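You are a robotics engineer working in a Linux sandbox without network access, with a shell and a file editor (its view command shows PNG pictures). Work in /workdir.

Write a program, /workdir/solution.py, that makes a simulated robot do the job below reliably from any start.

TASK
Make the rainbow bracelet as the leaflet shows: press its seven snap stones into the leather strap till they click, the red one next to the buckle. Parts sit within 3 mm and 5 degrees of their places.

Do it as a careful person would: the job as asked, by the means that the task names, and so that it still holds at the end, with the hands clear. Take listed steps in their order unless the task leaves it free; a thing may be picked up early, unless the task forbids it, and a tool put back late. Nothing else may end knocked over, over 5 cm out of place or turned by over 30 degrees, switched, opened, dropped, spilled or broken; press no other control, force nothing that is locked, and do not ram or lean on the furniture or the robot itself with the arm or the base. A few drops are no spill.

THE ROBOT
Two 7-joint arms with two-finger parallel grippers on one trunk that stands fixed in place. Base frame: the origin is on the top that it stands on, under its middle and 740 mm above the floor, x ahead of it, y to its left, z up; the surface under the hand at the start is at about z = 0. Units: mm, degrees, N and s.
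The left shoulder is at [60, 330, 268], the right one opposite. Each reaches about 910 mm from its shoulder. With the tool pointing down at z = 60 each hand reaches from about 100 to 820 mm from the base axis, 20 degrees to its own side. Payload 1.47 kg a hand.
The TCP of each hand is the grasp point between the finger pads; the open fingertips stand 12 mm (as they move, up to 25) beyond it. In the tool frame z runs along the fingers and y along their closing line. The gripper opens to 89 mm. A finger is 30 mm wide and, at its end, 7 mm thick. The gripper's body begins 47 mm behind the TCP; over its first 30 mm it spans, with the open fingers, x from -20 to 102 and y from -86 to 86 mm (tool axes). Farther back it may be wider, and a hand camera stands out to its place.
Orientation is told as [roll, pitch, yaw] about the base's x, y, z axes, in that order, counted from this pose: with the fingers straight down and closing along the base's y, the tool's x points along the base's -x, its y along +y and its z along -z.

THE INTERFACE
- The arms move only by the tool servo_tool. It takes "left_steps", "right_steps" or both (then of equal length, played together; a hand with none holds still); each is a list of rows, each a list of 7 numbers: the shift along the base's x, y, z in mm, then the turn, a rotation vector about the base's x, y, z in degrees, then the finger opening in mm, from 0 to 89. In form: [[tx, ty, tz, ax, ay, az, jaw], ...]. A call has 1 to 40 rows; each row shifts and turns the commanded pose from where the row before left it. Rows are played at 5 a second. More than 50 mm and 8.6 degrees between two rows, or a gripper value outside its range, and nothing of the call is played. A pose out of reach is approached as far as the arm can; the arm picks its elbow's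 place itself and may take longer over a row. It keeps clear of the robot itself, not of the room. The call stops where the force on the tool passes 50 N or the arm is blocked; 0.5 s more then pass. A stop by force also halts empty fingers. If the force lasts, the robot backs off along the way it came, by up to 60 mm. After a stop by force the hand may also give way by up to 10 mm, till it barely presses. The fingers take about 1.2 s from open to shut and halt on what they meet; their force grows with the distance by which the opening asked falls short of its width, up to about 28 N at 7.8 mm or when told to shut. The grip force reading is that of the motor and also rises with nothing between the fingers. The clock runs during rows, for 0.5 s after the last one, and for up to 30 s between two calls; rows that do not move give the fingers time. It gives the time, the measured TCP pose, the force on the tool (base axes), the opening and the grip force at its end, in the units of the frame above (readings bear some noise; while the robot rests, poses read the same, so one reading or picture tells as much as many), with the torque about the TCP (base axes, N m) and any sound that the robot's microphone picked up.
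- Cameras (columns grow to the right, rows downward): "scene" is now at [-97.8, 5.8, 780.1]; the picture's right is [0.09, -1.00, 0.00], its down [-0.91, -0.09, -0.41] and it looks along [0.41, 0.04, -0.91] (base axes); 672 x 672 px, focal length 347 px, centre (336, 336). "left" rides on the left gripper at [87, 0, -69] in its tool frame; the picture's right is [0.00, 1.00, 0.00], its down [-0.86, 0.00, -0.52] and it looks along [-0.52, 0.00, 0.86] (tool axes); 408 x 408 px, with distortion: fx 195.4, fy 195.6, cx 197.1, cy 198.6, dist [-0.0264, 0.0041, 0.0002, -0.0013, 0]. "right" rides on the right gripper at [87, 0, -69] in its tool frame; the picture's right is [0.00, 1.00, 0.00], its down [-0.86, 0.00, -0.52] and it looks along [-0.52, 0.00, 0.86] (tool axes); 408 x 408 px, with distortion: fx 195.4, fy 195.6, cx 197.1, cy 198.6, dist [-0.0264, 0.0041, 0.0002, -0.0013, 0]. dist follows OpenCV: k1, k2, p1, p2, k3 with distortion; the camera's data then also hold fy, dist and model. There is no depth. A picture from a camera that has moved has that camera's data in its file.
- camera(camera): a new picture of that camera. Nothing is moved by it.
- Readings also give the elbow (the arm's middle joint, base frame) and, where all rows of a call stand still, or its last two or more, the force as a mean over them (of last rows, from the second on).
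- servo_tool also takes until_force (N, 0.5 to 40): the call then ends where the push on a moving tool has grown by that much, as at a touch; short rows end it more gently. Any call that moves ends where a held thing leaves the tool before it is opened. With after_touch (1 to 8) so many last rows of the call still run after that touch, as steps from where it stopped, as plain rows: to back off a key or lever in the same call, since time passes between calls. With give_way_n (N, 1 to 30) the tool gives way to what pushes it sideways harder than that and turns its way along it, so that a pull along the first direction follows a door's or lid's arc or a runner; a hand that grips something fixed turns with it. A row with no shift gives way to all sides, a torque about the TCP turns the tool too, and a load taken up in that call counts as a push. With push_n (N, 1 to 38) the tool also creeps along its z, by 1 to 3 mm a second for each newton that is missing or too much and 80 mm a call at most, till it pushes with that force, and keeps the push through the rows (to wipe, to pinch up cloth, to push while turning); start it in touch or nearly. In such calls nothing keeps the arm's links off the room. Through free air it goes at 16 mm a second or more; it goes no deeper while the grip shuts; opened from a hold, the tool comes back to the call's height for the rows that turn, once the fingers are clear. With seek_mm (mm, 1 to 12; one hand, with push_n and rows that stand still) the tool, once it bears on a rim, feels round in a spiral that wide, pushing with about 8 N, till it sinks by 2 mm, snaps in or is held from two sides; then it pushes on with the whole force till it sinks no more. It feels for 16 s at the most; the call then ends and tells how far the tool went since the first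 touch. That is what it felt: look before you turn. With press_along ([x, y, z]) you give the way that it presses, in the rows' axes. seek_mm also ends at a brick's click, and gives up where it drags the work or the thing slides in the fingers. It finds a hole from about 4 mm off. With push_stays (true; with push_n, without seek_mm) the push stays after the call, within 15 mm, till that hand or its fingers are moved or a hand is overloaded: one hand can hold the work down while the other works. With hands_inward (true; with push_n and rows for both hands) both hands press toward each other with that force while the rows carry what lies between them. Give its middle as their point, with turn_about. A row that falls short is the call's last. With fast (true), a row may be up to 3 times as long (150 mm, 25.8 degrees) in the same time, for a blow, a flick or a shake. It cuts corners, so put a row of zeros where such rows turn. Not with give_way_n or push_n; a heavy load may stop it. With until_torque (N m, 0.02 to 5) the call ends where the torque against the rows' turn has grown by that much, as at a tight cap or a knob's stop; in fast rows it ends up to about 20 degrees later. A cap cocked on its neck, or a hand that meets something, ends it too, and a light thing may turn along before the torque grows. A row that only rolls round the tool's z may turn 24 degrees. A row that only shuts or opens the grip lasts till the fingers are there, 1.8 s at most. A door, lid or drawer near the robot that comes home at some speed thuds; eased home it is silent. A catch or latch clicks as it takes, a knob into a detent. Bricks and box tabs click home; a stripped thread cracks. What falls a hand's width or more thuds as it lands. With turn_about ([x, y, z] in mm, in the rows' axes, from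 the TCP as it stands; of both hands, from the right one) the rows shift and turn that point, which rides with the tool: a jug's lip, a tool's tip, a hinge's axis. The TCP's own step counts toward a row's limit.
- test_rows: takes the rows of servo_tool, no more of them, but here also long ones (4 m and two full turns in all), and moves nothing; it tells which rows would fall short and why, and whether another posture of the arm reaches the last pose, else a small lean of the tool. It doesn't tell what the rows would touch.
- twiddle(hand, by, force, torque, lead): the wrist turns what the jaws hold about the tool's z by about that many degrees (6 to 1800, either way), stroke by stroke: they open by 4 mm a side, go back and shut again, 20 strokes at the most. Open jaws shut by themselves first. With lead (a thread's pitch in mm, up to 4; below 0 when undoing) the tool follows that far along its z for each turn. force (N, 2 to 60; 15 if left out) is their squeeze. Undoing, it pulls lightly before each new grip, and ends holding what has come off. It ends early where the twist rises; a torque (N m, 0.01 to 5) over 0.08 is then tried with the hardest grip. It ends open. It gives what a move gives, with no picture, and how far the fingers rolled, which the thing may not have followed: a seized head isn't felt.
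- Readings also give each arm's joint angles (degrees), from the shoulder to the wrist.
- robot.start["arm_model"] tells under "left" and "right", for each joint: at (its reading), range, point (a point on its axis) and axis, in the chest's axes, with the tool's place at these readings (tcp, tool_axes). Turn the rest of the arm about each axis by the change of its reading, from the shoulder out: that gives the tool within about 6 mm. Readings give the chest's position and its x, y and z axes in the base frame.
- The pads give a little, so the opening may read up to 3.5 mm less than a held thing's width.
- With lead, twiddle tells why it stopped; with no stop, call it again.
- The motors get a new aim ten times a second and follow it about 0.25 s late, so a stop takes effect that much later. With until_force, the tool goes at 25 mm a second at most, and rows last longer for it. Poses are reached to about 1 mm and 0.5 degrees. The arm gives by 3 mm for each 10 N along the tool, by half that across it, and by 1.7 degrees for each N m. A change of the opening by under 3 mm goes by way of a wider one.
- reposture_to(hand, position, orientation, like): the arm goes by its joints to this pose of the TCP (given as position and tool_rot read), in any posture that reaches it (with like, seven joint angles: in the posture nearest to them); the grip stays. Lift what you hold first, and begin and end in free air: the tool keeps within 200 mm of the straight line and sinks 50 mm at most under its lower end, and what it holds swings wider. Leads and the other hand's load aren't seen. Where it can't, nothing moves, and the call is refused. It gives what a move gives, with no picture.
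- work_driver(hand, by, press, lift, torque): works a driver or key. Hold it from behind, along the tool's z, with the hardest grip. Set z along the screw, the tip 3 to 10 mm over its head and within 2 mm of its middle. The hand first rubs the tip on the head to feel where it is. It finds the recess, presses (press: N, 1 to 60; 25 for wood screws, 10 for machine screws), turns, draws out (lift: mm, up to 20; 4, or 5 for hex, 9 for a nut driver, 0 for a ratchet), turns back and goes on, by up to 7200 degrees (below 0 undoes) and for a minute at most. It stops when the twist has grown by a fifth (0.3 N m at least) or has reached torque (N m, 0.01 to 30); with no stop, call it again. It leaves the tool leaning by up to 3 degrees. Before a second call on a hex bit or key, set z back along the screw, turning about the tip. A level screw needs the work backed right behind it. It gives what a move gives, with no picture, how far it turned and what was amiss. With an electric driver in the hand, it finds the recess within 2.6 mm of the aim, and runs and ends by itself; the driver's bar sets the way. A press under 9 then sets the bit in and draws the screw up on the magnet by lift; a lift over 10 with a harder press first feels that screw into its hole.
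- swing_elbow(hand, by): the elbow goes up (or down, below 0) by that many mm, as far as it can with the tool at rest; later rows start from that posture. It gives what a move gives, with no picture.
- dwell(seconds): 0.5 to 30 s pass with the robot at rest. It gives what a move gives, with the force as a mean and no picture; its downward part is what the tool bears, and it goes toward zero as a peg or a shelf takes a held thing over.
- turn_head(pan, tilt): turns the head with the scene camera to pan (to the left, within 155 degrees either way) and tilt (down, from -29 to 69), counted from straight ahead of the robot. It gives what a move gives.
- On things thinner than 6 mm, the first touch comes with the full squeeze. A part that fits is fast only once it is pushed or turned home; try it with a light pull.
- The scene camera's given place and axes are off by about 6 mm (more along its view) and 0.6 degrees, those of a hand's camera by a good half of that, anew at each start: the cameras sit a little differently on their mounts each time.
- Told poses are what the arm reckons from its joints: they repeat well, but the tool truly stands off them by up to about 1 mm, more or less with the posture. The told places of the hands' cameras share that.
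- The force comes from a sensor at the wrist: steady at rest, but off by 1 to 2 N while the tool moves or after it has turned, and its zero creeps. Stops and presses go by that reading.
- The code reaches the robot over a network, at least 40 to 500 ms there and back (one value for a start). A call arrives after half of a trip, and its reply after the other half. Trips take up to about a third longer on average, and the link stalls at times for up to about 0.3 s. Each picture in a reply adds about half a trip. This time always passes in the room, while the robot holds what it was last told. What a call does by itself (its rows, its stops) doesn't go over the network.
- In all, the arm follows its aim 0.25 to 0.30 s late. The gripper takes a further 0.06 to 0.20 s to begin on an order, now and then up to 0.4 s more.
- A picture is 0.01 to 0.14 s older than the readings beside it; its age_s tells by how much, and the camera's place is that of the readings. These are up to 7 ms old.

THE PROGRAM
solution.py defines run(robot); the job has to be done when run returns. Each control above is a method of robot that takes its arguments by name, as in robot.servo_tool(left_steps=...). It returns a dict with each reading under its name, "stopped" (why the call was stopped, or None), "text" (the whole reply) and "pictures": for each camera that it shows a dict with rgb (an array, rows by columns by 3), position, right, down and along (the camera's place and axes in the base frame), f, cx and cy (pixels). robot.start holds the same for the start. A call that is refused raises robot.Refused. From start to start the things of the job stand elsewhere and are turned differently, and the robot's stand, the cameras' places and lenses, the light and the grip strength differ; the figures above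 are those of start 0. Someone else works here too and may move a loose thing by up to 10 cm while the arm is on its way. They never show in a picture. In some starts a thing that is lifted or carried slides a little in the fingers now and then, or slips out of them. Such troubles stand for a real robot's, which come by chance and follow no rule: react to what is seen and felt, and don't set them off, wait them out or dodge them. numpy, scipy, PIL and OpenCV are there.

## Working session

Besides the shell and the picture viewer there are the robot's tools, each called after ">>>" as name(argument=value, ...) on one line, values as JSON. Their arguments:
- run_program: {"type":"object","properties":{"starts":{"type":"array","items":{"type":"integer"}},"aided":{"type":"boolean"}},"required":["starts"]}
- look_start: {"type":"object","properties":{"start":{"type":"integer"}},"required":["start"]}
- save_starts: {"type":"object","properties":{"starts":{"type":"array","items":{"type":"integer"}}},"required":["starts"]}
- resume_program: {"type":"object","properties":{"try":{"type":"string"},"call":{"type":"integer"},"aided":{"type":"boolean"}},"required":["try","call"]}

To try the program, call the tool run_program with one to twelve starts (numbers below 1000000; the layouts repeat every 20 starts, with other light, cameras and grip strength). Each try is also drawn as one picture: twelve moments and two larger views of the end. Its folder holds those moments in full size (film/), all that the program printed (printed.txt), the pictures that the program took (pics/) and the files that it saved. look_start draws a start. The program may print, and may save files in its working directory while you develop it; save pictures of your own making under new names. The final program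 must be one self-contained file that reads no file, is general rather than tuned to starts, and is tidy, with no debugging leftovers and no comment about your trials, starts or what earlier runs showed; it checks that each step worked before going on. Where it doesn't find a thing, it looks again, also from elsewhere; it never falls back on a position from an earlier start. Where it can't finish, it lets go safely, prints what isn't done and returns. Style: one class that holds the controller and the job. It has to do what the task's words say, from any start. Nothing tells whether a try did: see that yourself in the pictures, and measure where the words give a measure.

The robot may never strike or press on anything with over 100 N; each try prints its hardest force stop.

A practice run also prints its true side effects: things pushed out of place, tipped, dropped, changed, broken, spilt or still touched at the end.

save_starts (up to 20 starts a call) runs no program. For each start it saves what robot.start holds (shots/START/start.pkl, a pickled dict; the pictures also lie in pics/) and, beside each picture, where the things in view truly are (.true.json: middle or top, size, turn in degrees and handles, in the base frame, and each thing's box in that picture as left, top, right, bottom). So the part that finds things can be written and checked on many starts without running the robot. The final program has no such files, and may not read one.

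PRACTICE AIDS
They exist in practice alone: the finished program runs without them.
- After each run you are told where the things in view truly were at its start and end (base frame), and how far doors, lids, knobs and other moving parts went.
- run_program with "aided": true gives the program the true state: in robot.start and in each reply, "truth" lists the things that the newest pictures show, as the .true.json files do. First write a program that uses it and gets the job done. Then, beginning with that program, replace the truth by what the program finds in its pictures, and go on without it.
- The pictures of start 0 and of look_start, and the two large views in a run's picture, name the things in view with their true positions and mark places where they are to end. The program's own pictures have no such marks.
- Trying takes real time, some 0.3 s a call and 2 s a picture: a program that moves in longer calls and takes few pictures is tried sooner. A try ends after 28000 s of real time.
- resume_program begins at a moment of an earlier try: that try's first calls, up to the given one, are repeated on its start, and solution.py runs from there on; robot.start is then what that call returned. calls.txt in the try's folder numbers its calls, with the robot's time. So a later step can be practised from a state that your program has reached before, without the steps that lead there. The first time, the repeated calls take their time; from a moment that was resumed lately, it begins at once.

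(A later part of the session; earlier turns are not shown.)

>>> run_program(starts=[1,2,3,4,5,7,9,11,13,17,18,19], aided=true)

```text
start 1: the program ran to its end; ended at 294 s after 234 calls; force stops 0; side effects: none; picture: runs/011_start1/film.png
truly, at the start (base frame, mm): red snap stone middle [255.0, 14.0, 8.0], turned 118.0 degrees; orange snap stone middle [345.0, 140.0, 12.0], turned -90.0 degrees; yellow snap stone middle [259.0, 142.0, 8.0], turned -112.0 degrees; green snap stone middle [274.0, 322.0, 8.0], turned 130.0 degrees; teal snap stone middle [366.0, -59.0, 8.0], turned -96.0 degrees; blue snap stone middle [234.0, 212.0, 8.0], turned 146.0 degrees; purple snap stone middle [233.0, 70.0, 8.0], turned -51.0 degrees; leaflet middle [517.0, 134.0, 133.0], turned -90.0 degrees; black snap stone middle [345.0, 90.0, 12.0], turned -90.0 degrees; snap display pad middle [320.0, 140.0, 4.0], turned -90.0 degrees; letter l punch middle [343.0, -268.0, 16.0], turned 90.0 degrees; white snap stone middle [345.0, 190.0, 12.0], turned -90.0 degrees; pink snap stone middle [295.0, 190.0, 12.0], turned -90.0 degrees; letter k punch middle [287.0, -268.0, 16.0], turned -90.0 degrees; star punch middle [343.0, -319.0, 16.0], turned -96.0 degrees; letter v punch middle [287.0, -319.0, 16.0], turned 90.0 degrees
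truly, at the end (base frame, mm): red snap stone middle [175.0, 215.0, 26.0], turned 118.0 degrees; orange snap stone middle [175.0, 190.0, 26.0], turned -89.0 degrees; yellow snap stone middle [175.0, 165.0, 26.0], turned -14.0 degrees; green snap stone middle [175.0, 140.0, 26.0], turned 55.0 degrees; teal snap stone middle [175.0, 115.0, 26.0], turned -29.0 degrees; blue snap stone middle [175.0, 90.0, 26.0], turned 56.0 degrees; purple snap stone middle [175.0, 65.0, 26.0], turned 38.0 degrees; letter u punch middle [287.0, -421.0, 16.0], turned 0.0 degrees; heart punch middle [287.0, -370.0, 16.0], turned -86.0 degrees; letter y punch middle [343.0, -421.0, 16.0], turned 93.0 degrees; letter t punch middle [343.0, -370.0, 16.0], turned 0.0 degrees; letter v punch middle [287.0, -319.0, 16.0], turned 90.0 degrees; star punch middle [343.0, -319.0, 16.0], turned -96.0 degrees; leaflet middle [519.0, -460.0, 133.0], turned -90.0 degrees; type tray middle [315.0, -370.0, 6.0], turned -90.0 degrees; letter k punch middle [287.0, -268.0, 16.0], turned -90.0 degrees
All seven stones are snapped in.
clock 293.4 calls 234 pics 35 tests 52

start 2: the program ran to its end; ended at 263 s after 236 calls; force stops 0; side effects: none; picture: runs/011_start2/film.png
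truly, at the start (base frame, mm): red snap stone middle [338.0, -25.0, 8.0], turned 115.0 degrees; orange snap stone middle [498.0, 74.0, 8.0], turned -98.0 degrees; yellow snap stone middle [395.0, 90.0, 12.0], turned -90.0 degrees; green snap stone middle [409.0, 313.0, 8.0], turned 86.0 degrees; teal snap stone middle [470.0, -76.0, 8.0], turned 42.0 degrees; blue snap stone middle [324.0, 208.0, 8.0], turned -160.0 degrees; purple snap stone middle [322.0, 50.0, 8.0], turned 51.0 degrees; pink snap stone middle [395.0, 140.0, 12.0], turned -90.0 degrees; white snap stone middle [445.0, 140.0, 12.0], turned -90.0 degrees; snap display pad middle [420.0, 90.0, 4.0], turned -90.0 degrees; leaflet middle [619.0, 90.0, 133.0], turned -90.0 degrees; letter l punch middle [443.0, -318.0, 16.0], turned 90.0 degrees; letter k punch middle [387.0, -318.0, 16.0], turned -90.0 degrees; black snap stone middle [445.0, 40.0, 12.0], turned -90.0 degrees; star punch middle [443.0, -369.0, 16.0], turned -96.0 degrees; letter v punch middle [387.0, -369.0, 16.0], turned 90.0 degrees
truly, at the end (base frame, mm): red snap stone middle [275.0, 165.0, 26.0], turned 115.0 degrees; orange snap stone middle [275.0, 140.0, 26.0], turned -172.0 degrees; yellow snap stone middle [275.0, 115.0, 26.0], turned -90.0 degrees; green snap stone middle [275.0, 90.0, 26.0], turned 56.0 degrees; teal snap stone middle [275.0, 65.0, 26.0], turned 42.0 degrees; blue snap stone middle [275.0, 40.0, 26.0], turned 111.0 degrees; purple snap stone middle [275.0, 15.0, 26.0], turned -39.0 degrees; heart punch middle [387.0, -420.0, 16.0], turned -86.0 degrees; letter v punch middle [387.0, -369.0, 16.0], turned 90.0 degrees; letter u punch middle [387.0, -471.0, 16.0], turned 0.0 degrees; letter k punch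 middle [387.0, -318.0, 16.0], turned -90.0 degrees; type holder middle [270.0, -510.0, 16.0], turned -90.0 degrees; letter t punch middle [443.0, -420.0, 16.0], turned 0.0 degrees; star punch middle [443.0, -369.0, 16.0], turned -96.0 degrees; type tray middle [415.0, -420.0, 6.0], turned -90.0 degrees; letter y punch middle [443.0, -471.0, 16.0], turned 93.0 degrees
All seven stones are snapped in.
clock 263.0 calls 236 pics 35 tests 52

start 3: the program ran to its end; ended at 285 s after 259 calls; force stops 0; side effects: none; picture: runs/011_start3/film.png
truly, at the start (base frame, mm): red snap stone middle [195.0, -60.0, 12.0], turned -90.0 degrees; orange snap stone middle [293.0, -20.0, 8.0], turned 157.0 degrees; yellow snap stone middle [132.0, 99.0, 8.0], turned -141.0 degrees; green snap stone middle [264.0, 226.0, 8.0], turned 8.0 degrees; teal snap stone middle [245.0, -60.0, 12.0], turned -90.0 degrees; blue snap stone middle [126.0, 151.0, 8.0], turned -39.0 degrees; purple snap stone middle [140.0, -82.0, 8.0], turned 11.0 degrees; leaflet middle [421.0, 21.0, 133.0], turned -90.0 degrees; white snap stone middle [245.0, 90.0, 12.0], turned -90.0 degrees; black snap stone middle [245.0, -10.0, 12.0], turned -90.0 degrees; letter l punch middle [243.0, -368.0, 16.0], turned 90.0 degrees; pink snap stone middle [195.0, 90.0, 12.0], turned -90.0 degrees; snap display pad middle [220.0, 40.0, 4.0], turned -90.0 degrees; star punch middle [243.0, -419.0, 16.0], turned -96.0 degrees; letter k punch middle [187.0, -368.0, 16.0], turned -90.0 degrees; leaflet middle [419.0, -560.0, 133.0], turned -90.0 degrees
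truly, at the end (base frame, mm): red snap stone middle [75.0, 115.0, 26.0], turned -91.0 degrees; orange snap stone middle [75.0, 90.0, 26.0], turned 66.0 degrees; yellow snap stone middle [75.0, 65.0, 26.0], turned -55.0 degrees; green snap stone middle [75.0, 40.0, 26.0], turned 30.0 degrees; teal snap stone middle [75.0, 15.0, 26.0], turned -15.0 degrees; blue snap stone middle [75.0, -10.0, 26.0], turned -107.0 degrees; purple snap stone middle [75.0, -35.0, 26.0], turned 101.0 degrees; leaflet middle [419.0, -560.0, 133.0], turned -90.0 degrees; star punch middle [243.0, -419.0, 16.0], turned -96.0 degrees; letter l punch middle [243.0, -368.0, 16.0], turned 90.0 degrees; letter t punch middle [243.0, -470.0, 16.0], turned 0.0 degrees; letter v punch middle [187.0, -419.0, 16.0], turned 90.0 degrees; letter k punch middle [187.0, -368.0, 16.0], turned -90.0 degrees; heart punch middle [187.0, -470.0, 16.0], turned -86.0 degrees; letter y punch middle [243.0, -521.0, 16.0], turned 93.0 degrees; type tray middle [215.0, -470.0, 6.0], turned -90.0 degrees
All seven stones are snapped in.
clock 284.7 calls 259 pics 34 tests 87

start 4: the program ran to its end; ended at 293 s after 231 calls; force stops 0; side effects: none; picture: runs/011_start4/film.png
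truly, at the start (base frame, mm): red snap stone middle [293.0, -78.0, 8.0], turned -3.0 degrees; orange snap stone middle [444.0, 65.0, 8.0], turned 9.0 degrees; yellow snap stone middle [345.0, 90.0, 12.0], turned -90.0 degrees; green snap stone middle [424.0, 248.0, 8.0], turned -88.0 degrees; teal snap stone middle [395.0, -10.0, 12.0], turned -90.0 degrees; blue snap stone middle [324.0, 289.0, 8.0], turned -111.0 degrees; purple snap stone middle [291.0, 39.0, 8.0], turned -144.0 degrees; black snap stone middle [395.0, 40.0, 12.0], turned -90.0 degrees; pink snap stone middle [345.0, 140.0, 12.0], turned -90.0 degrees; leaflet middle [569.0, 90.0, 133.0], turned -90.0 degrees; white snap stone middle [395.0, 140.0, 12.0], turned -90.0 degrees; snap display pad middle [370.0, 90.0, 4.0], turned -90.0 degrees; letter l punch middle [393.0, -318.0, 16.0], turned 90.0 degrees; letter k punch middle [337.0, -318.0, 16.0], turned -90.0 degrees; star punch middle [393.0, -369.0, 16.0], turned -96.0 degrees; letter v punch middle [337.0, -369.0, 16.0], turned 90.0 degrees
truly, at the end (base frame, mm): red snap stone middle [225.0, 165.0, 26.0], turned -3.0 degrees; orange snap stone middle [225.0, 140.0, 26.0], turned -73.0 degrees; yellow snap stone middle [225.0, 115.0, 26.0], turned -90.0 degrees; green snap stone middle [225.0, 90.0, 26.0], turned -80.0 degrees; teal snap stone middle [225.0, 65.0, 26.0], turned -90.0 degrees; blue snap stone middle [225.0, 40.0, 26.0], turned -125.0 degrees; purple snap stone middle [225.0, 15.0, 26.0], turned -61.0 degrees; heart punch middle [337.0, -420.0, 16.0], turned -86.0 degrees; letter v punch middle [337.0, -369.0, 16.0], turned 90.0 degrees; letter u punch middle [337.0, -471.0, 16.0], turned 0.0 degrees; letter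 k punch middle [337.0, -318.0, 16.0], turned -90.0 degrees; letter t punch middle [393.0, -420.0, 16.0], turned 0.0 degrees; star punch middle [393.0, -369.0, 16.0], turned -96.0 degrees; type tray middle [365.0, -420.0, 6.0], turned -90.0 degrees; letter y punch middle [393.0, -471.0, 16.0], turned 93.0 degrees; letter l punch middle [393.0, -318.0, 16.0], turned 90.0 degrees
All seven stones are snapped in.
clock 293.1 calls 231 pics 35 tests 52

start 5: the program ran to its end; ended at 463 s after 314 calls; force stops 0; side effects: none; picture: runs/011_start5/film.png
truly, at the start (base frame, mm): red snap stone middle [345.0, -60.0, 12.0], turned -90.0 degrees; orange snap stone middle [434.0, 37.0, 8.0], turned -87.0 degrees; yellow snap stone middle [345.0, 40.0, 12.0], turned -90.0 degrees; green snap stone middle [378.0, 220.0, 8.0], turned 89.0 degrees; teal snap stone middle [425.0, -133.0, 8.0], turned -5.0 degrees; blue snap stone middle [337.0, 202.0, 8.0], turned 158.0 degrees; purple snap stone middle [279.0, -40.0, 8.0], turned -51.0 degrees; leaflet middle [571.0, 17.0, 133.0], turned -89.0 degrees; white snap stone middle [395.0, 90.0, 12.0], turned -90.0 degrees; pink snap stone middle [345.0, 90.0, 12.0], turned -90.0 degrees; snap display pad middle [370.0, 40.0, 4.0], turned -90.0 degrees; black snap stone middle [395.0, -10.0, 12.0], turned -90.0 degrees; letter l punch middle [393.0, -368.0, 16.0], turned 90.0 degrees; letter k punch middle [337.0, -368.0, 16.0], turned -90.0 degrees; star punch middle [393.0, -419.0, 16.0], turned -96.0 degrees; letter v punch middle [337.0, -419.0, 16.0], turned 90.0 degrees
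truly, at the end (base frame, mm): red snap stone middle [225.0, 115.0, 26.0], turned -90.0 degrees; orange snap stone middle [225.0, 90.0, 26.0], turned -177.0 degrees; yellow snap stone middle [225.0, 65.0, 26.0], turned -90.0 degrees; green snap stone middle [225.0, 40.0, 27.0], turned 79.0 degrees; teal snap stone middle [225.0, 15.0, 26.0], turned 42.0 degrees; blue snap stone middle [225.0, -10.0, 26.0], turned 159.0 degrees; purple snap stone middle [225.0, -35.0, 26.0], turned -142.0 degrees; letter v punch middle [337.0, -419.0, 16.0], turned 90.0 degrees; letter k punch middle [337.0, -368.0, 16.0], turned -90.0 degrees; heart punch middle [337.0, -470.0, 16.0], turned -86.0 degrees; star punch middle [393.0, -419.0, 16.0], turned -96.0 degrees; letter l punch middle [393.0, -368.0, 16.0], turned 90.0 degrees; letter t punch middle [393.0, -470.0, 16.0], turned 0.0 degrees; letter u punch middle [337.0, -521.0, 16.0], turned 0.0 degrees; type tray middle [365.0, -470.0, 6.0], turned -90.0 degrees; letter y punch middle [393.0, -521.0, 16.0], turned 93.0 degrees
The teal stone needs another go: it didn't click
The teal stone needs another go: it didn't click
All seven stones are snapped in.
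clock 462.6 calls 314 pics 43 tests 70

start 7: the program ran to its end; ended at 289 s after 248 calls; force stops 0; side effects: none; picture: runs/011_start7/film.png
truly, at the start (base frame, mm): red snap stone middle [107.0, -180.0, 8.0], turned 169.0 degrees; orange snap stone middle [333.0, 28.0, 9.0], turned 36.0 degrees; yellow snap stone middle [251.0, 40.0, 12.0], turned -88.0 degrees; green snap stone middle [212.0, 219.0, 8.0], turned 151.0 degrees; teal snap stone middle [253.0, -142.0, 8.0], turned -130.0 degrees; blue snap stone middle [249.0, 176.0, 9.0], turned 25.0 degrees; purple snap stone middle [189.0, 27.0, 8.0], turned -62.0 degrees; leaflet middle [471.0, 76.0, 133.0], turned -92.0 degrees; white snap stone middle [299.0, 92.0, 12.0], turned -88.0 degrees; black snap stone middle [303.0, -8.0, 12.0], turned -88.0 degrees; snap display pad middle [276.0, 41.0, 4.0], turned -88.0 degrees; pink snap stone middle [249.0, 90.0, 12.0], turned -88.0 degrees; letter l punch middle [293.0, -368.0, 16.0], turned 90.0 degrees; letter k punch middle [237.0, -368.0, 16.0], turned -90.0 degrees; star punch middle [293.0, -419.0, 16.0], turned -96.0 degrees; letter v punch middle [237.0, -419.0, 16.0], turned 90.0 degrees
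truly, at the end (base frame, mm): red snap stone middle [125.0, 115.0, 26.0], turned 169.0 degrees; orange snap stone middle [125.0, 90.0, 26.0], turned 29.0 degrees; yellow snap stone middle [125.0, 65.0, 26.0], turned -88.0 degrees; green snap stone middle [125.0, 40.0, 26.0], turned 136.0 degrees; teal snap stone middle [125.0, 15.0, 26.0], turned -84.0 degrees; blue snap stone middle [125.0, -10.0, 26.0], turned 33.0 degrees; purple snap stone middle [125.0, -35.0, 26.0], turned 29.0 degrees; star punch middle [293.0, -419.0, 16.0], turned -96.0 degrees; letter l punch middle [293.0, -368.0, 16.0], turned 90.0 degrees; letter v punch middle [237.0, -419.0, 16.0], turned 90.0 degrees; letter t punch middle [293.0, -470.0, 16.0], turned 0.0 degrees; letter k punch middle [237.0, -368.0, 16.0], turned -90.0 degrees; heart punch middle [237.0, -470.0, 16.0], turned -86.0 degrees; leaflet middle [469.0, -560.0, 133.0], turned -90.0 degrees; type tray middle [265.0, -470.0, 6.0], turned -90.0 degrees; letter y punch middle [293.0, -521.0, 16.0], turned 93.0 degrees
All seven stones are snapped in.
clock 288.7 calls 248 pics 36 tests 55

start 9: the program ran to its end; ended at 544 s after 455 calls; force stops 0; side effects: none; picture: runs/011_start9/film.png
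truly, at the start (base frame, mm): red snap stone middle [206.0, -54.0, 8.0], turned -113.0 degrees; orange snap stone middle [395.0, 171.0, 8.0], turned -169.0 degrees; yellow snap stone middle [115.0, 128.0, 8.0], turned -134.0 degrees; green snap stone middle [287.0, 402.0, 8.0], turned -74.0 degrees; teal snap stone middle [332.0, 4.0, 9.0], turned -107.0 degrees; blue snap stone middle [187.0, 374.0, 8.0], turned 20.0 degrees; purple snap stone middle [295.0, 90.0, 12.0], turned -90.0 degrees; leaflet middle [520.0, 118.0, 133.0], turned -91.0 degrees; black snap stone middle [345.0, 90.0, 12.0], turned -90.0 degrees; white snap stone middle [345.0, 190.0, 12.0], turned -90.0 degrees; pink snap stone middle [295.0, 190.0, 12.0], turned -90.0 degrees; snap display pad middle [320.0, 140.0, 4.0], turned -90.0 degrees; letter l punch middle [343.0, -268.0, 16.0], turned 90.0 degrees; letter k punch middle [287.0, -268.0, 16.0], turned -90.0 degrees; star punch middle [343.0, -319.0, 16.0], turned -96.0 degrees; letter v punch middle [287.0, -319.0, 16.0], turned 90.0 degrees
truly, at the end (base frame, mm): red snap stone middle [175.0, 215.0, 26.0], turned -114.0 degrees; orange snap stone middle [175.0, 190.0, 26.0], turned 49.0 degrees; yellow snap stone middle [175.0, 165.0, 26.0], turned -120.0 degrees; green snap stone middle [175.0, 140.0, 26.0], turned -105.0 degrees; teal snap stone middle [175.0, 115.0, 26.0], turned 44.0 degrees; blue snap stone middle [175.0, 90.0, 26.0], turned 57.0 degrees; purple snap stone middle [175.0, 65.0, 26.0], turned -165.0 degrees; letter u punch middle [287.0, -421.0, 16.0], turned 0.0 degrees; heart punch middle [287.0, -370.0, 16.0], turned -86.0 degrees; letter y punch middle [343.0, -421.0, 16.0], turned 93.0 degrees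; letter t punch middle [343.0, -370.0, 16.0], turned 0.0 degrees; letter v punch middle [287.0, -319.0, 16.0], turned 90.0 degrees; star punch middle [343.0, -319.0, 16.0], turned -96.0 degrees; leaflet middle [519.0, -460.0, 133.0], turned -90.0 degrees; type tray middle [315.0, -370.0, 6.0], turned -90.0 degrees; letter k punch middle [287.0, -268.0, 16.0], turned -90.0 degrees
The orange stone needs another go: it didn't click
The yellow stone needs another go: the fingers didn't close on its rim
The yellow stone needs another go: the fingers didn't close on its rim
The yellow stone needs another go: the fingers didn't close on its rim
The yellow stone needs another go: the fingers didn't close on its rim
The yellow stone needs another go: the fingers didn't close on its rim
The green stone needs another go: it didn't click
All seven stones are snapped in.
clock 543.8 calls 455 pics 64 tests 99

start 11: the program ran to its end; ended at 507 s after 302 calls; force stops 0; side effects: none; picture: runs/011_start11/film.png
truly, at the start (base frame, mm): red snap stone middle [194.0, -148.0, 8.0], turned 78.0 degrees; orange snap stone middle [295.0, -60.0, 12.0], turned -90.0 degrees; yellow snap stone middle [245.0, -60.0, 12.0], turned -90.0 degrees; green snap stone middle [347.0, 109.0, 8.0], turned 153.0 degrees; teal snap stone middle [314.0, -242.0, 8.0], turned -58.0 degrees; blue snap stone middle [198.0, -47.0, 8.0], turned -82.0 degrees; purple snap stone middle [198.0, -3.0, 8.0], turned -31.0 degrees; leaflet middle [456.0, -180.0, 133.0], turned -92.0 degrees; white snap stone middle [295.0, -10.0, 12.0], turned -90.0 degrees; black snap stone middle [295.0, -110.0, 12.0], turned -90.0 degrees; snap display pad middle [270.0, -60.0, 4.0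], turned -90.0 degrees; pink snap stone middle [245.0, -10.0, 12.0], turned -90.0 degrees; letter l punch middle [293.0, -468.0, 16.0], turned 90.0 degrees; star punch middle [293.0, -519.0, 16.0], turned -96.0 degrees; leaflet middle [469.0, -660.0, 133.0], turned -90.0 degrees; letter k punch middle [237.0, -468.0, 16.0], turned -90.0 degrees
truly, at the end (base frame, mm): red snap stone middle [125.0, 15.0, 26.0], turned 87.0 degrees; orange snap stone middle [125.0, -10.0, 26.0], turned 119.0 degrees; yellow snap stone middle [125.0, -35.0, 27.0], turned -95.0 degrees; green snap stone middle [125.0, -60.0, 26.0], turned 5.0 degrees; teal snap stone middle [125.0, -85.0, 26.0], turned -51.0 degrees; blue snap stone middle [125.0, -110.0, 26.0], turned 9.0 degrees; purple snap stone middle [125.0, -135.0, 26.0], turned 59.0 degrees; letter l punch middle [293.0, -468.0, 16.0], turned 90.0 degrees; letter k punch middle [237.0, -468.0, 16.0], turned -90.0 degrees; star punch middle [293.0, -519.0, 16.0], turned -96.0 degrees; letter v punch middle [237.0, -519.0, 16.0], turned 90.0 degrees; letter t punch middle [293.0, -570.0, 16.0], turned 0.0 degrees; leaflet middle [456.0, -180.0, 133.0], turned -92.0 degrees; heart punch middle [237.0, -570.0, 16.0], turned -86.0 degrees; type tray middle [265.0, -570.0, 6.0], turned -90.0 degrees; letter y punch middle [293.0, -621.0, 16.0], turned 93.0 degrees
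The orange stone needs another go: it didn't click
The green stone needs another go: it didn't click
All seven stones are snapped in.
clock 506.8 calls 302 pics 43 tests 69

start 13: the program ran to its end; ended at 566 s after 471 calls; force stops 0; side effects: none; picture: runs/011_start13/film.png
truly, at the start (base frame, mm): red snap stone middle [201.0, -62.0, 8.0], turned -78.0 degrees; orange snap stone middle [342.0, 76.0, 8.0], turned 158.0 degrees; yellow snap stone middle [171.0, 117.0, 8.0], turned -146.0 degrees; green snap stone middle [181.0, 351.0, 8.0], turned 132.0 degrees; teal snap stone middle [257.0, -78.0, 8.0], turned -95.0 degrees; blue snap stone middle [172.0, 204.0, 8.0], turned -160.0 degrees; purple snap stone middle [199.0, 46.0, 8.0], turned -173.0 degrees; leaflet middle [469.0, 90.0, 133.0], turned -90.0 degrees; white snap stone middle [295.0, 140.0, 12.0], turned -90.0 degrees; pink snap stone middle [245.0, 140.0, 12.0], turned -90.0 degrees; snap display pad middle [270.0, 90.0, 4.0], turned -90.0 degrees; black snap stone middle [295.0, 40.0, 12.0], turned -90.0 degrees; letter l punch middle [293.0, -318.0, 16.0], turned 90.0 degrees; letter k punch middle [237.0, -318.0, 16.0], turned -90.0 degrees; star punch middle [293.0, -369.0, 16.0], turned -96.0 degrees; letter v punch middle [237.0, -369.0, 16.0], turned 90.0 degrees
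truly, at the end (base frame, mm): red snap stone middle [125.0, 165.0, 26.0], turned -78.0 degrees; orange snap stone middle [125.0, 140.0, 26.0], turned -119.0 degrees; yellow snap stone middle [125.0, 115.0, 26.0], turned 156.0 degrees; green snap stone middle [125.0, 90.0, 26.0], turned -103.0 degrees; teal snap stone middle [125.0, 65.0, 26.0], turned -105.0 degrees; blue snap stone middle [125.0, 40.0, 26.0], turned 146.0 degrees; purple snap stone middle [125.0, 15.0, 26.0], turned -83.0 degrees; leaflet middle [469.0, -510.0, 133.0], turned -90.0 degrees; letter t punch middle [293.0, -420.0, 16.0], turned 0.0 degrees; star punch middle [293.0, -369.0, 16.0], turned -96.0 degrees; heart punch middle [237.0, -420.0, 16.0], turned -86.0 degrees; letter y punch middle [293.0, -471.0, 16.0], turned 93.0 degrees; letter v punch middle [237.0, -369.0, 16.0], turned 90.0 degrees; letter l punch middle [293.0, -318.0, 16.0], turned 90.0 degrees; letter u punch middle [237.0, -471.0, 16.0], turned 0.0 degrees; type tray middle [265.0, -420.0, 6.0], turned -90.0 degrees
The yellow stone needs another go: it didn't click
The yellow stone needs another go: it didn't click
The yellow stone needs another go: it didn't click
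All seven stones are snapped in.
clock 566.1 calls 471 pics 48 tests 200

start 17: the program ran to its end; ended at 890 s after 859 calls; force stops 0; side effects: none; picture: runs/011_start17/film.png
truly, at the start (base frame, mm): red snap stone middle [229.0, -84.0, 8.0], turned -20.0 degrees; orange snap stone middle [342.0, 96.0, 8.0], turned -48.0 degrees; yellow snap stone middle [195.0, 60.0, 8.0], turned -33.0 degrees; green snap stone middle [326.0, 216.0, 9.0], turned -28.0 degrees; teal snap stone middle [229.0, -129.0, 8.0], turned -113.0 degrees; blue snap stone middle [194.0, 227.0, 8.0], turned -178.0 degrees; purple snap stone middle [251.0, -46.0, 9.0], turned 55.0 degrees; leaflet middle [472.0, 36.0, 133.0], turned -89.0 degrees; white snap stone middle [295.0, 140.0, 12.0], turned -90.0 degrees; letter l punch middle [293.0, -318.0, 16.0], turned 90.0 degrees; pink snap stone middle [245.0, 140.0, 12.0], turned -90.0 degrees; black snap stone middle [295.0, 40.0, 12.0], turned -90.0 degrees; star punch middle [293.0, -369.0, 16.0], turned -96.0 degrees; snap display pad middle [270.0, 90.0, 4.0], turned -90.0 degrees; letter k punch middle [237.0, -318.0, 16.0], turned -90.0 degrees; letter v punch middle [237.0, -369.0, 16.0], turned 90.0 degrees
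truly, at the end (base frame, mm): red snap stone middle [125.0, 165.0, 26.0], turned -20.0 degrees; orange snap stone middle [125.0, 140.0, 26.0], turned 34.0 degrees; yellow snap stone middle [125.0, 115.0, 26.0], turned -123.0 degrees; green snap stone middle [39.0, 35.0, 8.0], turned -124.0 degrees; teal snap stone middle [229.0, -129.0, 8.0], turned -113.0 degrees; blue snap stone middle [194.0, 227.0, 8.0], turned -178.0 degrees; purple snap stone middle [251.0, -46.0, 9.0], turned 55.0 degrees; leaflet middle [469.0, -510.0, 133.0], turned -90.0 degrees; letter t punch middle [293.0, -420.0, 16.0], turned 0.0 degrees; star punch middle [293.0, -369.0, 16.0], turned -96.0 degrees; heart punch middle [237.0, -420.0, 16.0], turned -86.0 degrees; letter v punch middle [237.0, -369.0, 16.0], turned 90.0 degrees; letter y punch middle [293.0, -471.0, 16.0], turned 93.0 degrees; letter l punch middle [293.0, -318.0, 16.0], turned 90.0 degrees; letter u punch middle [237.0, -471.0, 16.0], turned 0.0 degrees; type tray middle [265.0, -420.0, 6.0], turned -90.0 degrees
The green stone needs another go: it didn't click
The green stone needs another go: it is nowhere to be seen
The green stone needs another go: it is nowhere to be seen
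The green stone needs another go: it is nowhere to be seen
The green stone needs another go: it is nowhere to be seen
The green stone needs another go: it is nowhere to be seen
The green stone needs another go: it is nowhere to be seen
The green stone needs another go: it is nowhere to be seen
The green stone needs another go: it is nowhere to be seen
The green stone needs another go: it is nowhere to be seen
Stopping: the green stone couldn't be set
Not snapped in: green, teal, blue, purple
clock 890.2 calls 859 pics 194 tests 215

start 18: the program ran to its end; ended at 292 s after 245 calls; force stops 0; side effects: none; picture: runs/011_start18/film.png
truly, at the start (base frame, mm): red snap stone middle [226.0, -74.0, 8.0], turned 59.0 degrees; orange snap stone middle [376.0, 49.0, 9.0], turned 12.0 degrees; yellow snap stone middle [241.0, 71.0, 8.0], turned 27.0 degrees; green snap stone middle [340.0, 222.0, 8.0], turned -92.0 degrees; teal snap stone middle [358.0, -145.0, 8.0], turned 34.0 degrees; blue snap stone middle [226.0, 188.0, 8.0], turned -27.0 degrees; purple snap stone middle [295.0, -10.0, 12.0], turned -90.0 degrees; leaflet middle [521.0, 76.0, 133.0], turned -88.0 degrees; white snap stone middle [345.0, 90.0, 12.0], turned -90.0 degrees; letter l punch middle [343.0, -368.0, 16.0], turned 90.0 degrees; black snap stone middle [345.0, -10.0, 12.0], turned -90.0 degrees; pink snap stone middle [295.0, 90.0, 12.0], turned -90.0 degrees; snap display pad middle [320.0, 40.0, 4.0], turned -90.0 degrees; star punch middle [343.0, -419.0, 16.0], turned -96.0 degrees; letter k punch middle [287.0, -368.0, 16.0], turned -90.0 degrees; leaflet middle [519.0, -560.0, 133.0], turned -90.0 degrees
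truly, at the end (base frame, mm): red snap stone middle [175.0, 115.0, 26.0], turned 58.0 degrees; orange snap stone middle [175.0, 90.0, 26.0], turned -52.0 degrees; yellow snap stone middle [175.0, 65.0, 26.0], turned 118.0 degrees; green snap stone middle [175.0, 40.0, 26.0], turned -92.0 degrees; teal snap stone middle [175.0, 15.0, 26.0], turned -169.0 degrees; blue snap stone middle [175.0, -10.0, 26.0], turned -125.0 degrees; purple snap stone middle [175.0, -35.0, 26.0], turned -8.0 degrees; letter v punch middle [287.0, -419.0, 16.0], turned 90.0 degrees; letter k punch middle [287.0, -368.0, 16.0], turned -90.0 degrees; star punch middle [343.0, -419.0, 16.0], turned -96.0 degrees; letter l punch middle [343.0, -368.0, 16.0], turned 90.0 degrees; heart punch middle [287.0, -470.0, 16.0], turned -86.0 degrees; letter t punch middle [343.0, -470.0, 16.0], turned 0.0 degrees; type tray middle [315.0, -470.0, 6.0], turned -90.0 degrees; letter u punch middle [287.0, -521.0, 16.0], turned 0.0 degrees; letter y punch middle [343.0, -521.0, 16.0], turned 93.0 degrees
The red stone needs another go: it isn't where it was seen
All seven stones are snapped in.
clock 292.3 calls 245 pics 39 tests 57

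start 19: the program ran to its end; ended at 526 s after 316 calls; force stops 0; side effects: none; picture: runs/011_start19/film.png
truly, at the start (base frame, mm): red snap stone middle [299.0, 23.0, 8.0], turned -125.0 degrees; orange snap stone middle [446.0, 152.0, 8.0], turned 119.0 degrees; yellow snap stone middle [345.0, 140.0, 12.0], turned -90.0 degrees; green snap stone middle [303.0, 387.0, 8.0], turned 7.0 degrees; teal snap stone middle [447.0, 74.0, 8.0], turned 4.0 degrees; blue snap stone middle [236.0, 375.0, 8.0], turned -170.0 degrees; purple snap stone middle [314.0, 100.0, 9.0], turned 54.0 degrees; leaflet middle [569.0, 140.0, 133.0], turned -90.0 degrees; black snap stone middle [395.0, 90.0, 12.0], turned -90.0 degrees; white snap stone middle [395.0, 190.0, 12.0], turned -90.0 degrees; snap display pad middle [370.0, 140.0, 4.0], turned -90.0 degrees; pink snap stone middle [345.0, 190.0, 12.0], turned -90.0 degrees; letter l punch middle [393.0, -268.0, 16.0], turned 90.0 degrees; letter k punch middle [337.0, -268.0, 16.0], turned -90.0 degrees; star punch middle [393.0, -319.0, 16.0], turned -96.0 degrees; letter v punch middle [337.0, -319.0, 16.0], turned 90.0 degrees
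truly, at the end (base frame, mm): red snap stone middle [225.0, 215.0, 26.0], turned -123.0 degrees; orange snap stone middle [225.0, 190.0, 26.0], turned 119.0 degrees; yellow snap stone middle [225.0, 165.0, 27.0], turned -30.0 degrees; green snap stone middle [225.0, 140.0, 26.0], turned 117.0 degrees; teal snap stone middle [225.0, 115.0, 26.0], turned 4.0 degrees; blue snap stone middle [225.0, 90.0, 26.0], turned 105.0 degrees; purple snap stone middle [225.0, 65.0, 26.0], turned 126.0 degrees; letter u punch middle [337.0, -421.0, 16.0], turned 0.0 degrees; heart punch middle [337.0, -370.0, 16.0], turned -86.0 degrees; letter v punch middle [337.0, -319.0, 16.0], turned 90.0 degrees; letter y punch middle [393.0, -421.0, 16.0], turned 93.0 degrees; letter t punch middle [393.0, -370.0, 16.0], turned 0.0 degrees; type tray middle [365.0, -370.0, 6.0], turned -90.0 degrees; type holder middle [220.0, -460.0, 16.0], turned -90.0 degrees; star punch middle [393.0, -319.0, 16.0], turned -96.0 degrees; letter k punch middle [337.0, -268.0, 16.0], turned -90.0 degrees
The red stone needs another go: it isn't where it was seen
The green stone needs another go: it didn't click
The green stone needs another go: it didn't click
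All seven stones are snapped in.
clock 525.5 calls 316 pics 46 tests 71
```

```bash
cd /workdir; for s in 5 11 19 17; do echo == $s; grep -n -B9 -A2 "didn't click" runs/011_start$s/log.txt | grep -v ' 1r \[' | cut -c1-330 | sed 's/stopped in row [0-9]* (.* hand)://; s/the force on the tool changed by as much.*/FORCE/' | head -24; grep -n 'pop' runs/011_start$s/log.txt | cut -c1-80; done
```

```text
== 5
164-  #169 t225.5 r 4r [ -1.5  -2.9 -15. ] {'until_force': 6.0} p [424.4, -128.2, 30.1] [-14.2, 1.0, -20.6] F [0.0, 0.1, 0.1] gap 26.8  
167-  #172 t229.5 r 4r [ 0.   0.  50.1]  p [424.9, -128.4, 80.4] [-14.2, 1.0, -20.6] F [0.1, 0.0, -0.1] gap 20.7  
168-HELD teal [-0.3 -0.  20.6]
169-  #174 t232.6 r 10r [-200.7  146.5    0. ]  p [224.4, 18.2, 79.8] [0.0, -9.8, -89.9] F [0.4, -1.1, -0.9] gap 20.7  
170-  #175 t234.3 r 5r [ -0.2  -0.1 -22.8] {'until_force': 6.0} p [224.1, 18.0, 57.1] [0.0, -10.2, -90.3] F [-0.1, -0.2, 0.1] gap 20.7  
171-  #176 t237.7 r 17r [  0.   0. -17.] {'until_force': 13.0} p [224.8, 18.9, 50.5] [0.0, -10.3, -90.4] F [0.0, 0.0, 1.6] gap 20.7  STOP  FORCE
172-  #177 t254.8 r 5r [0. 0. 0.] {'push_n': 16.900000000000002, 'seek_mm': 5} p [223.1, 21.7, 49.8] [-0.3, -10.5, -90.3] F [-4.7, -2.2, 13.0] gap 20.7 HEARD pop 
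173:PRINT The teal stone needs another go: it didn't click
174-  #178 t256.3 r 4r [ 0.   0.  30.6]  p [224.9, 21.1, 76.0] [0.1, -10.5, -90.5] F [-0.1, 0.4, -0.3] gap 20.7  
175-  #180 t259.9 r 13r [  75.1 -171.1    4.8]  p [300.6, -151.2, 81.9] [0.0, 0.2, 180.0] F [0.2, -0.8, -0.5] gap 20.7  
--
200-  #205 t288.8 r 3r [ -0.5   0.2 -40. ]  p [298.1, -147.3, 45.6] [0.2, -0.2, 120.0] F [0.1, 0.2, 0.1] gap 26.4  
201-  #206 t290.3 r 4r [  0.5  -0.  -15. ] {'until_force': 6.0} p [298.3, -147.2, 30.8] [-0.2, 0.1, 119.6] F [-0.1, 0.0, 0.1] gap 26.4  
203-  #208 t293.4 r 4r [ 0.  0. 50.]  p [298.5, -147.5, 80.4] [-0.3, 0.1, 119.5] F [0.3, 0.0, -0.1] gap 20.3  
204-HELD teal [ 0.1 -0.  20.8]
205-  #210 t298.2 r 19r [-74.3 161.6   0.4]  p [224.4, 14.7, 80.4] [-0.2, 0.0, -89.9] F [0.1, 0.6, 0.2] gap 20.3  
206-  #211 t299.9 r 5r [ -0.2  -0.6 -22.9] {'until_force': 6.0} p [224.5, 13.7, 57.7] [0.0, 0.0, -90.1] F [0.2, 0.1, -0.1] gap 20.3  
207-  #212 t303.1 r 17r [  0.   0. -17.] {'until_force': 13.0} p [224.9, 14.6, 51.9] [0.0, -0.1, -90.1] F [-0.1, -0.7, 1.6] gap 20.3  STOP  FORCE
208-  #213 t320.2 r 5r [0. 0. 0.] {'push_n': 16.900000000000002, 'seek_mm': 5} p [221.4, 11.3, 50.7] [0.7, -0.1, -90.5] F [3.5, -4.2, 9.5] gap 20.3  
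209:PRINT The teal stone needs another go: it didn't click
210-  #214 t321.8 r 4r [ 0.   0.  30.1]  p [218.2, 11.1, 77.0] [0.2, -0.1, -90.4] F [-0.2, -0.1, 0.0] gap 20.3  
211-  #216 t325.2 r 12r [  81.8 -161.1    3.8]  p [300.5, -149.6, 80.9] [0.0, 0.0, -179.6] F [0.1, -0.7, -0.4] gap 20.3  
172:  #177 t254.8 r 5r [0. 0. 0.] {'push_n': 16.900000000000002, 'seek_mm': 5} p
== 11
66-  #67 t104.9 r 3r [ -2.7   1.6 -40.9]  p [297.1, -62.4, 50.2] [0.2, 7.5, -35.3] F [-0.3, 0.0, 0.3] gap 26.9  
67-  #68 t106.7 r 4r [ -1.4   1.3 -15.3] {'until_force': 6.0} p [295.8, -60.8, 34.8] [-0.2, 7.2, -35.4] F [-0.1, 0.0, -0.2] gap 26.9  
69-  #70 t109.9 r 4r [ 0.   0.  46.1]  p [295.2, -61.3, 81.1] [0.1, 7.1, -35.4] F [-0.5, 0.1, -0.1] gap 19.7  
70-HELD orange [-0.7 -0.  20.6]
71-  #72 t113.4 r 10r [-171.2   55.1   -0.7]  p [124.6, -6.1, 80.4] [-0.2, -9.9, -89.7] F [-0.1, 0.0, 0.0] gap 19.7  
72-  #73 t115.3 r 5r [ -0.6  -0.1 -23.6] {'until_force': 6.0} p [124.5, -6.2, 56.5] [-0.1, -9.9, -89.6] F [0.1, 0.3, -0.2] gap 19.7  
73-  #74 t118.7 r 17r [  0.   0. -17.] {'until_force': 13.0} p [124.7, -5.5, 50.2] [-0.1, -9.9, -89.6] F [-0.6, -0.6, 1.9] gap 19.7  STOP  FORCE
74-  #75 t136.2 r 5r [0. 0. 0.] {'push_n': 16.900000000000002, 'seek_mm': 5} p [133.8, -20.6, 49.1] [0.2, -9.6, -88.9] F [-0.8, 2.0, 4.5] gap 19.7 HEARD pop 
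75:PRINT The orange stone needs another go: it didn't click
76-  #76 t138.0 r 4r [ 0.   0.  31.3]  p [133.1, -23.2, 78.1] [0.2, -10.1, -88.9] F [0.2, 0.0, 0.1] gap 19.7  
77-  #78 t142.2 r 14r [136.9 153.2   2.7]  p [269.6, 130.6, 80.2] [-0.1, 0.3, -179.9] F [-0.1, 0.0, 0.3] gap 19.7  
--
170-  #174 t289.1 l 4r [ 0.   0.  47.4]  p [347.9, 111.0, 79.1] [0.0, 23.4, 35.0] F [-0.1, -0.3, -0.3] gap 19.9  
171-HELD green [-6.3 -0.  20.5]
172-  #176 t292.7 l 11r [-222.8 -177.     1.7]  p [125.9, -66.2, 80.8] [0.1, 0.2, 90.1] F [-0.3, 0.2, -0.3] gap 19.9  
173-  #177 t294.7 l 5r [ -0.8   0.2 -23.6] {'until_force': 6.0} p [124.7, -66.0, 57.6] [-0.4, 0.1, 90.1] F [0.0, 0.1, 0.0] gap 19.9  
174-  #178 t298.0 l 17r [  0.   0. -17.] {'until_force': 13.0} p [124.6, -67.0, 51.7] [-0.4, 0.1, 90.0] F [-0.3, 0.5, 1.6] gap 19.9  STOP  FORCE
175-  #179 t315.6 l 5r [0. 0. 0.] {'push_n': 16.900000000000002, 'seek_mm': 5} p [129.5, -70.1, 51.2] [-0.3, -1.5, 89.8] F [1.0, 1.6, 6.3] gap 19.9 HEARD pop 
176:PRINT The green stone needs another go: it didn't click
177-  #180 t317.3 l 4r [ 0.   0.  29.6]  p [127.6, -69.5, 78.1] [-0.1, -1.4, 89.7] F [0.1, -0.1, -0.3] gap 19.9  
178-  #182 t321.5 l 13r [152.4 199.5   2.7]  p [279.4, 128.9, 80.9] [-0.2, 0.2, -180.0] F [-0.5, 0.1, 0.1] gap 19.9  
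74:  #75 t136.2 r 5r [0. 0. 0.] {'push_n': 16.900000000000002, 'seek_mm': 5} p [
175:  #179 t315.6 l 5r [0. 0. 0.] {'push_n': 16.900000000000002, 'seek_mm': 5} p
== 19
152-  #155 t234.6 l 4r [ 0.   0.  46.9]  p [305.3, 384.2, 77.6] [0.3, -28.2, 131.6] F [0.0, 0.3, -0.3] gap 19.7  
153-HELD green [ 6.1 -0.  20.5]
154-  #157 t239.9 l 19r [ -82.4 -249.1    3.2]  p [223.8, 135.1, 81.7] [-0.1, 0.2, -105.3] F [-0.4, -0.3, 0.3] gap 19.7  
155-  #158 t241.9 l 5r [ -0.9  -0.  -24.5] {'until_force': 6.0} p [223.2, 135.8, 57.6] [-0.1, -0.3, -105.4] F [0.0, 0.0, -0.2] gap 19.7  
158-  #161 t247.3 l 17r [  0.   0. -17.] {'until_force': 13.0} p [223.4, 135.0, 52.4] [-0.1, -0.2, -105.4] F [0.1, 0.9, 1.9] gap 19.7  STOP  FORCE
159-  #162 t264.8 l 5r [0. 0. 0.] {'push_n': 16.900000000000002, 'seek_mm': 5} p [222.3, 127.4, 51.3] [0.2, -0.1, -104.6] F [-0.1, 0.6, 8.5] gap 19.7 HEARD pop 
160:PRINT The green stone needs another go: it didn't click
161-  #163 t266.7 l 4r [ 0.   0.  29.5]  p [221.7, 128.3, 78.4] [0.1, -0.1, -104.5] F [0.1, 0.1, 0.1] gap 19.7  
162-  #165 t270.1 l 10r [  78.3 -178.3    2.4]  p [299.9, -49.2, 80.4] [-0.1, 0.2, 179.9] F [-0.9, -0.4, -0.2] gap 19.7  
--
186-  #189 t306.8 l 4r [ -0.5   0.2 -15.3] {'until_force': 6.0} p [308.3, -49.7, 30.2] [0.2, 0.0, 89.8] F [-0.2, -0.1, 0.0] gap 26.9  
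188-  #191 t310.2 l 4r [ 0.   0.  50.4]  p [308.0, -49.2, 80.6] [0.1, 0.0, 89.8] F [0.0, -0.1, -0.2] gap 20.7  
189-HELD green [-0.5  0.  20.4]
190-  #193 t313.0 l 6r [-83.5 189.6   0.2]  p [224.1, 140.2, 80.9] [0.0, 0.0, 89.7] F [-0.3, -0.1, 0.1] gap 20.7  
191-  #194 t314.9 l 5r [  0.4   0.2 -23.8] {'until_force': 6.0} p [225.4, 140.1, 56.7] [0.0, 0.0, 89.7] F [0.0, 0.1, 0.0] gap 20.7  
193-  #196 t319.4 l 17r [  0.   0. -17.] {'until_force': 13.0} p [224.8, 139.3, 52.0] [0.1, 0.0, 89.7] F [0.1, 0.2, 1.8] gap 20.7  STOP  FORCE
194-  #197 t336.9 l 5r [0. 0. 0.] {'push_n': 16.900000000000002, 'seek_mm': 5} p [220.1, 140.9, 51.2] [0.1, 0.3, 89.7] F [-1.6, -2.0, 8.1] gap 20.7  
195:PRINT The green stone needs another go: it didn't click
196-  #198 t338.7 l 4r [ 0.   0.  29.6]  p [219.7, 143.0, 78.2] [0.0, -0.2, 89.7] F [0.2, 0.0, -0.3] gap 20.7  
197-  #200 t342.5 l 12r [  80.3 -193.     2.6]  p [300.6, -50.6, 79.9] [-0.1, 0.4, 179.9] F [-0.9, -0.4, 0.1] gap 20.7  
159:  #162 t264.8 l 5r [0. 0. 0.] {'push_n': 16.900000000000002, 'seek_mm': 5} p
== 17
134-  #139 t167.1 l 4r [ 0.   0.  48.4]  p [329.6, 216.3, 80.3] [2.8, 22.4, 10.2] F [0.3, 0.2, 0.0] gap 19.5  
135-HELD green [-5.2 -0.  19.8]
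136-  #141 t170.6 l 14r [-204.  -131.6    0.5]  p [126.1, 84.8, 79.3] [0.0, -0.2, 90.4] F [-0.7, 3.0, 0.1] gap 19.5  
137-  #142 t172.2 l 5r [ -0.5  -0.1 -22.8] {'until_force': 6.0} p [125.7, 84.3, 57.0] [0.1, 0.2, 90.3] F [0.0, 0.0, -0.3] gap 19.5  
138-  #143 t174.4 l 17r [  0.   0. -17.] {'until_force': 13.0} p [125.3, 84.0, 55.7] [0.4, -0.1, 90.3] F [-1.1, 2.0, 5.0] gap 17.1  STOP  FORCE
139-  #144 t180.5 l 5r [0. 0. 0.] {'push_n': 16.900000000000002, 'seek_mm': 5} p [121.2, 79.4, 62.5] [-0.9, 0.4, 90.6] F [-0.2, 0.1, 2.2] gap 0.0  STOP  it sank and bears again, or is held from two sides; the commanded pose is now the measured one
140:PRINT The green stone needs another go: it didn't click
141-  #145 t181.9 l 4r [ 0.   0.  18.3]  p [120.9, 79.8, 80.2] [-0.9, 0.4, 90.6] F [0.0, 0.0, -0.1] gap 0.0  
```

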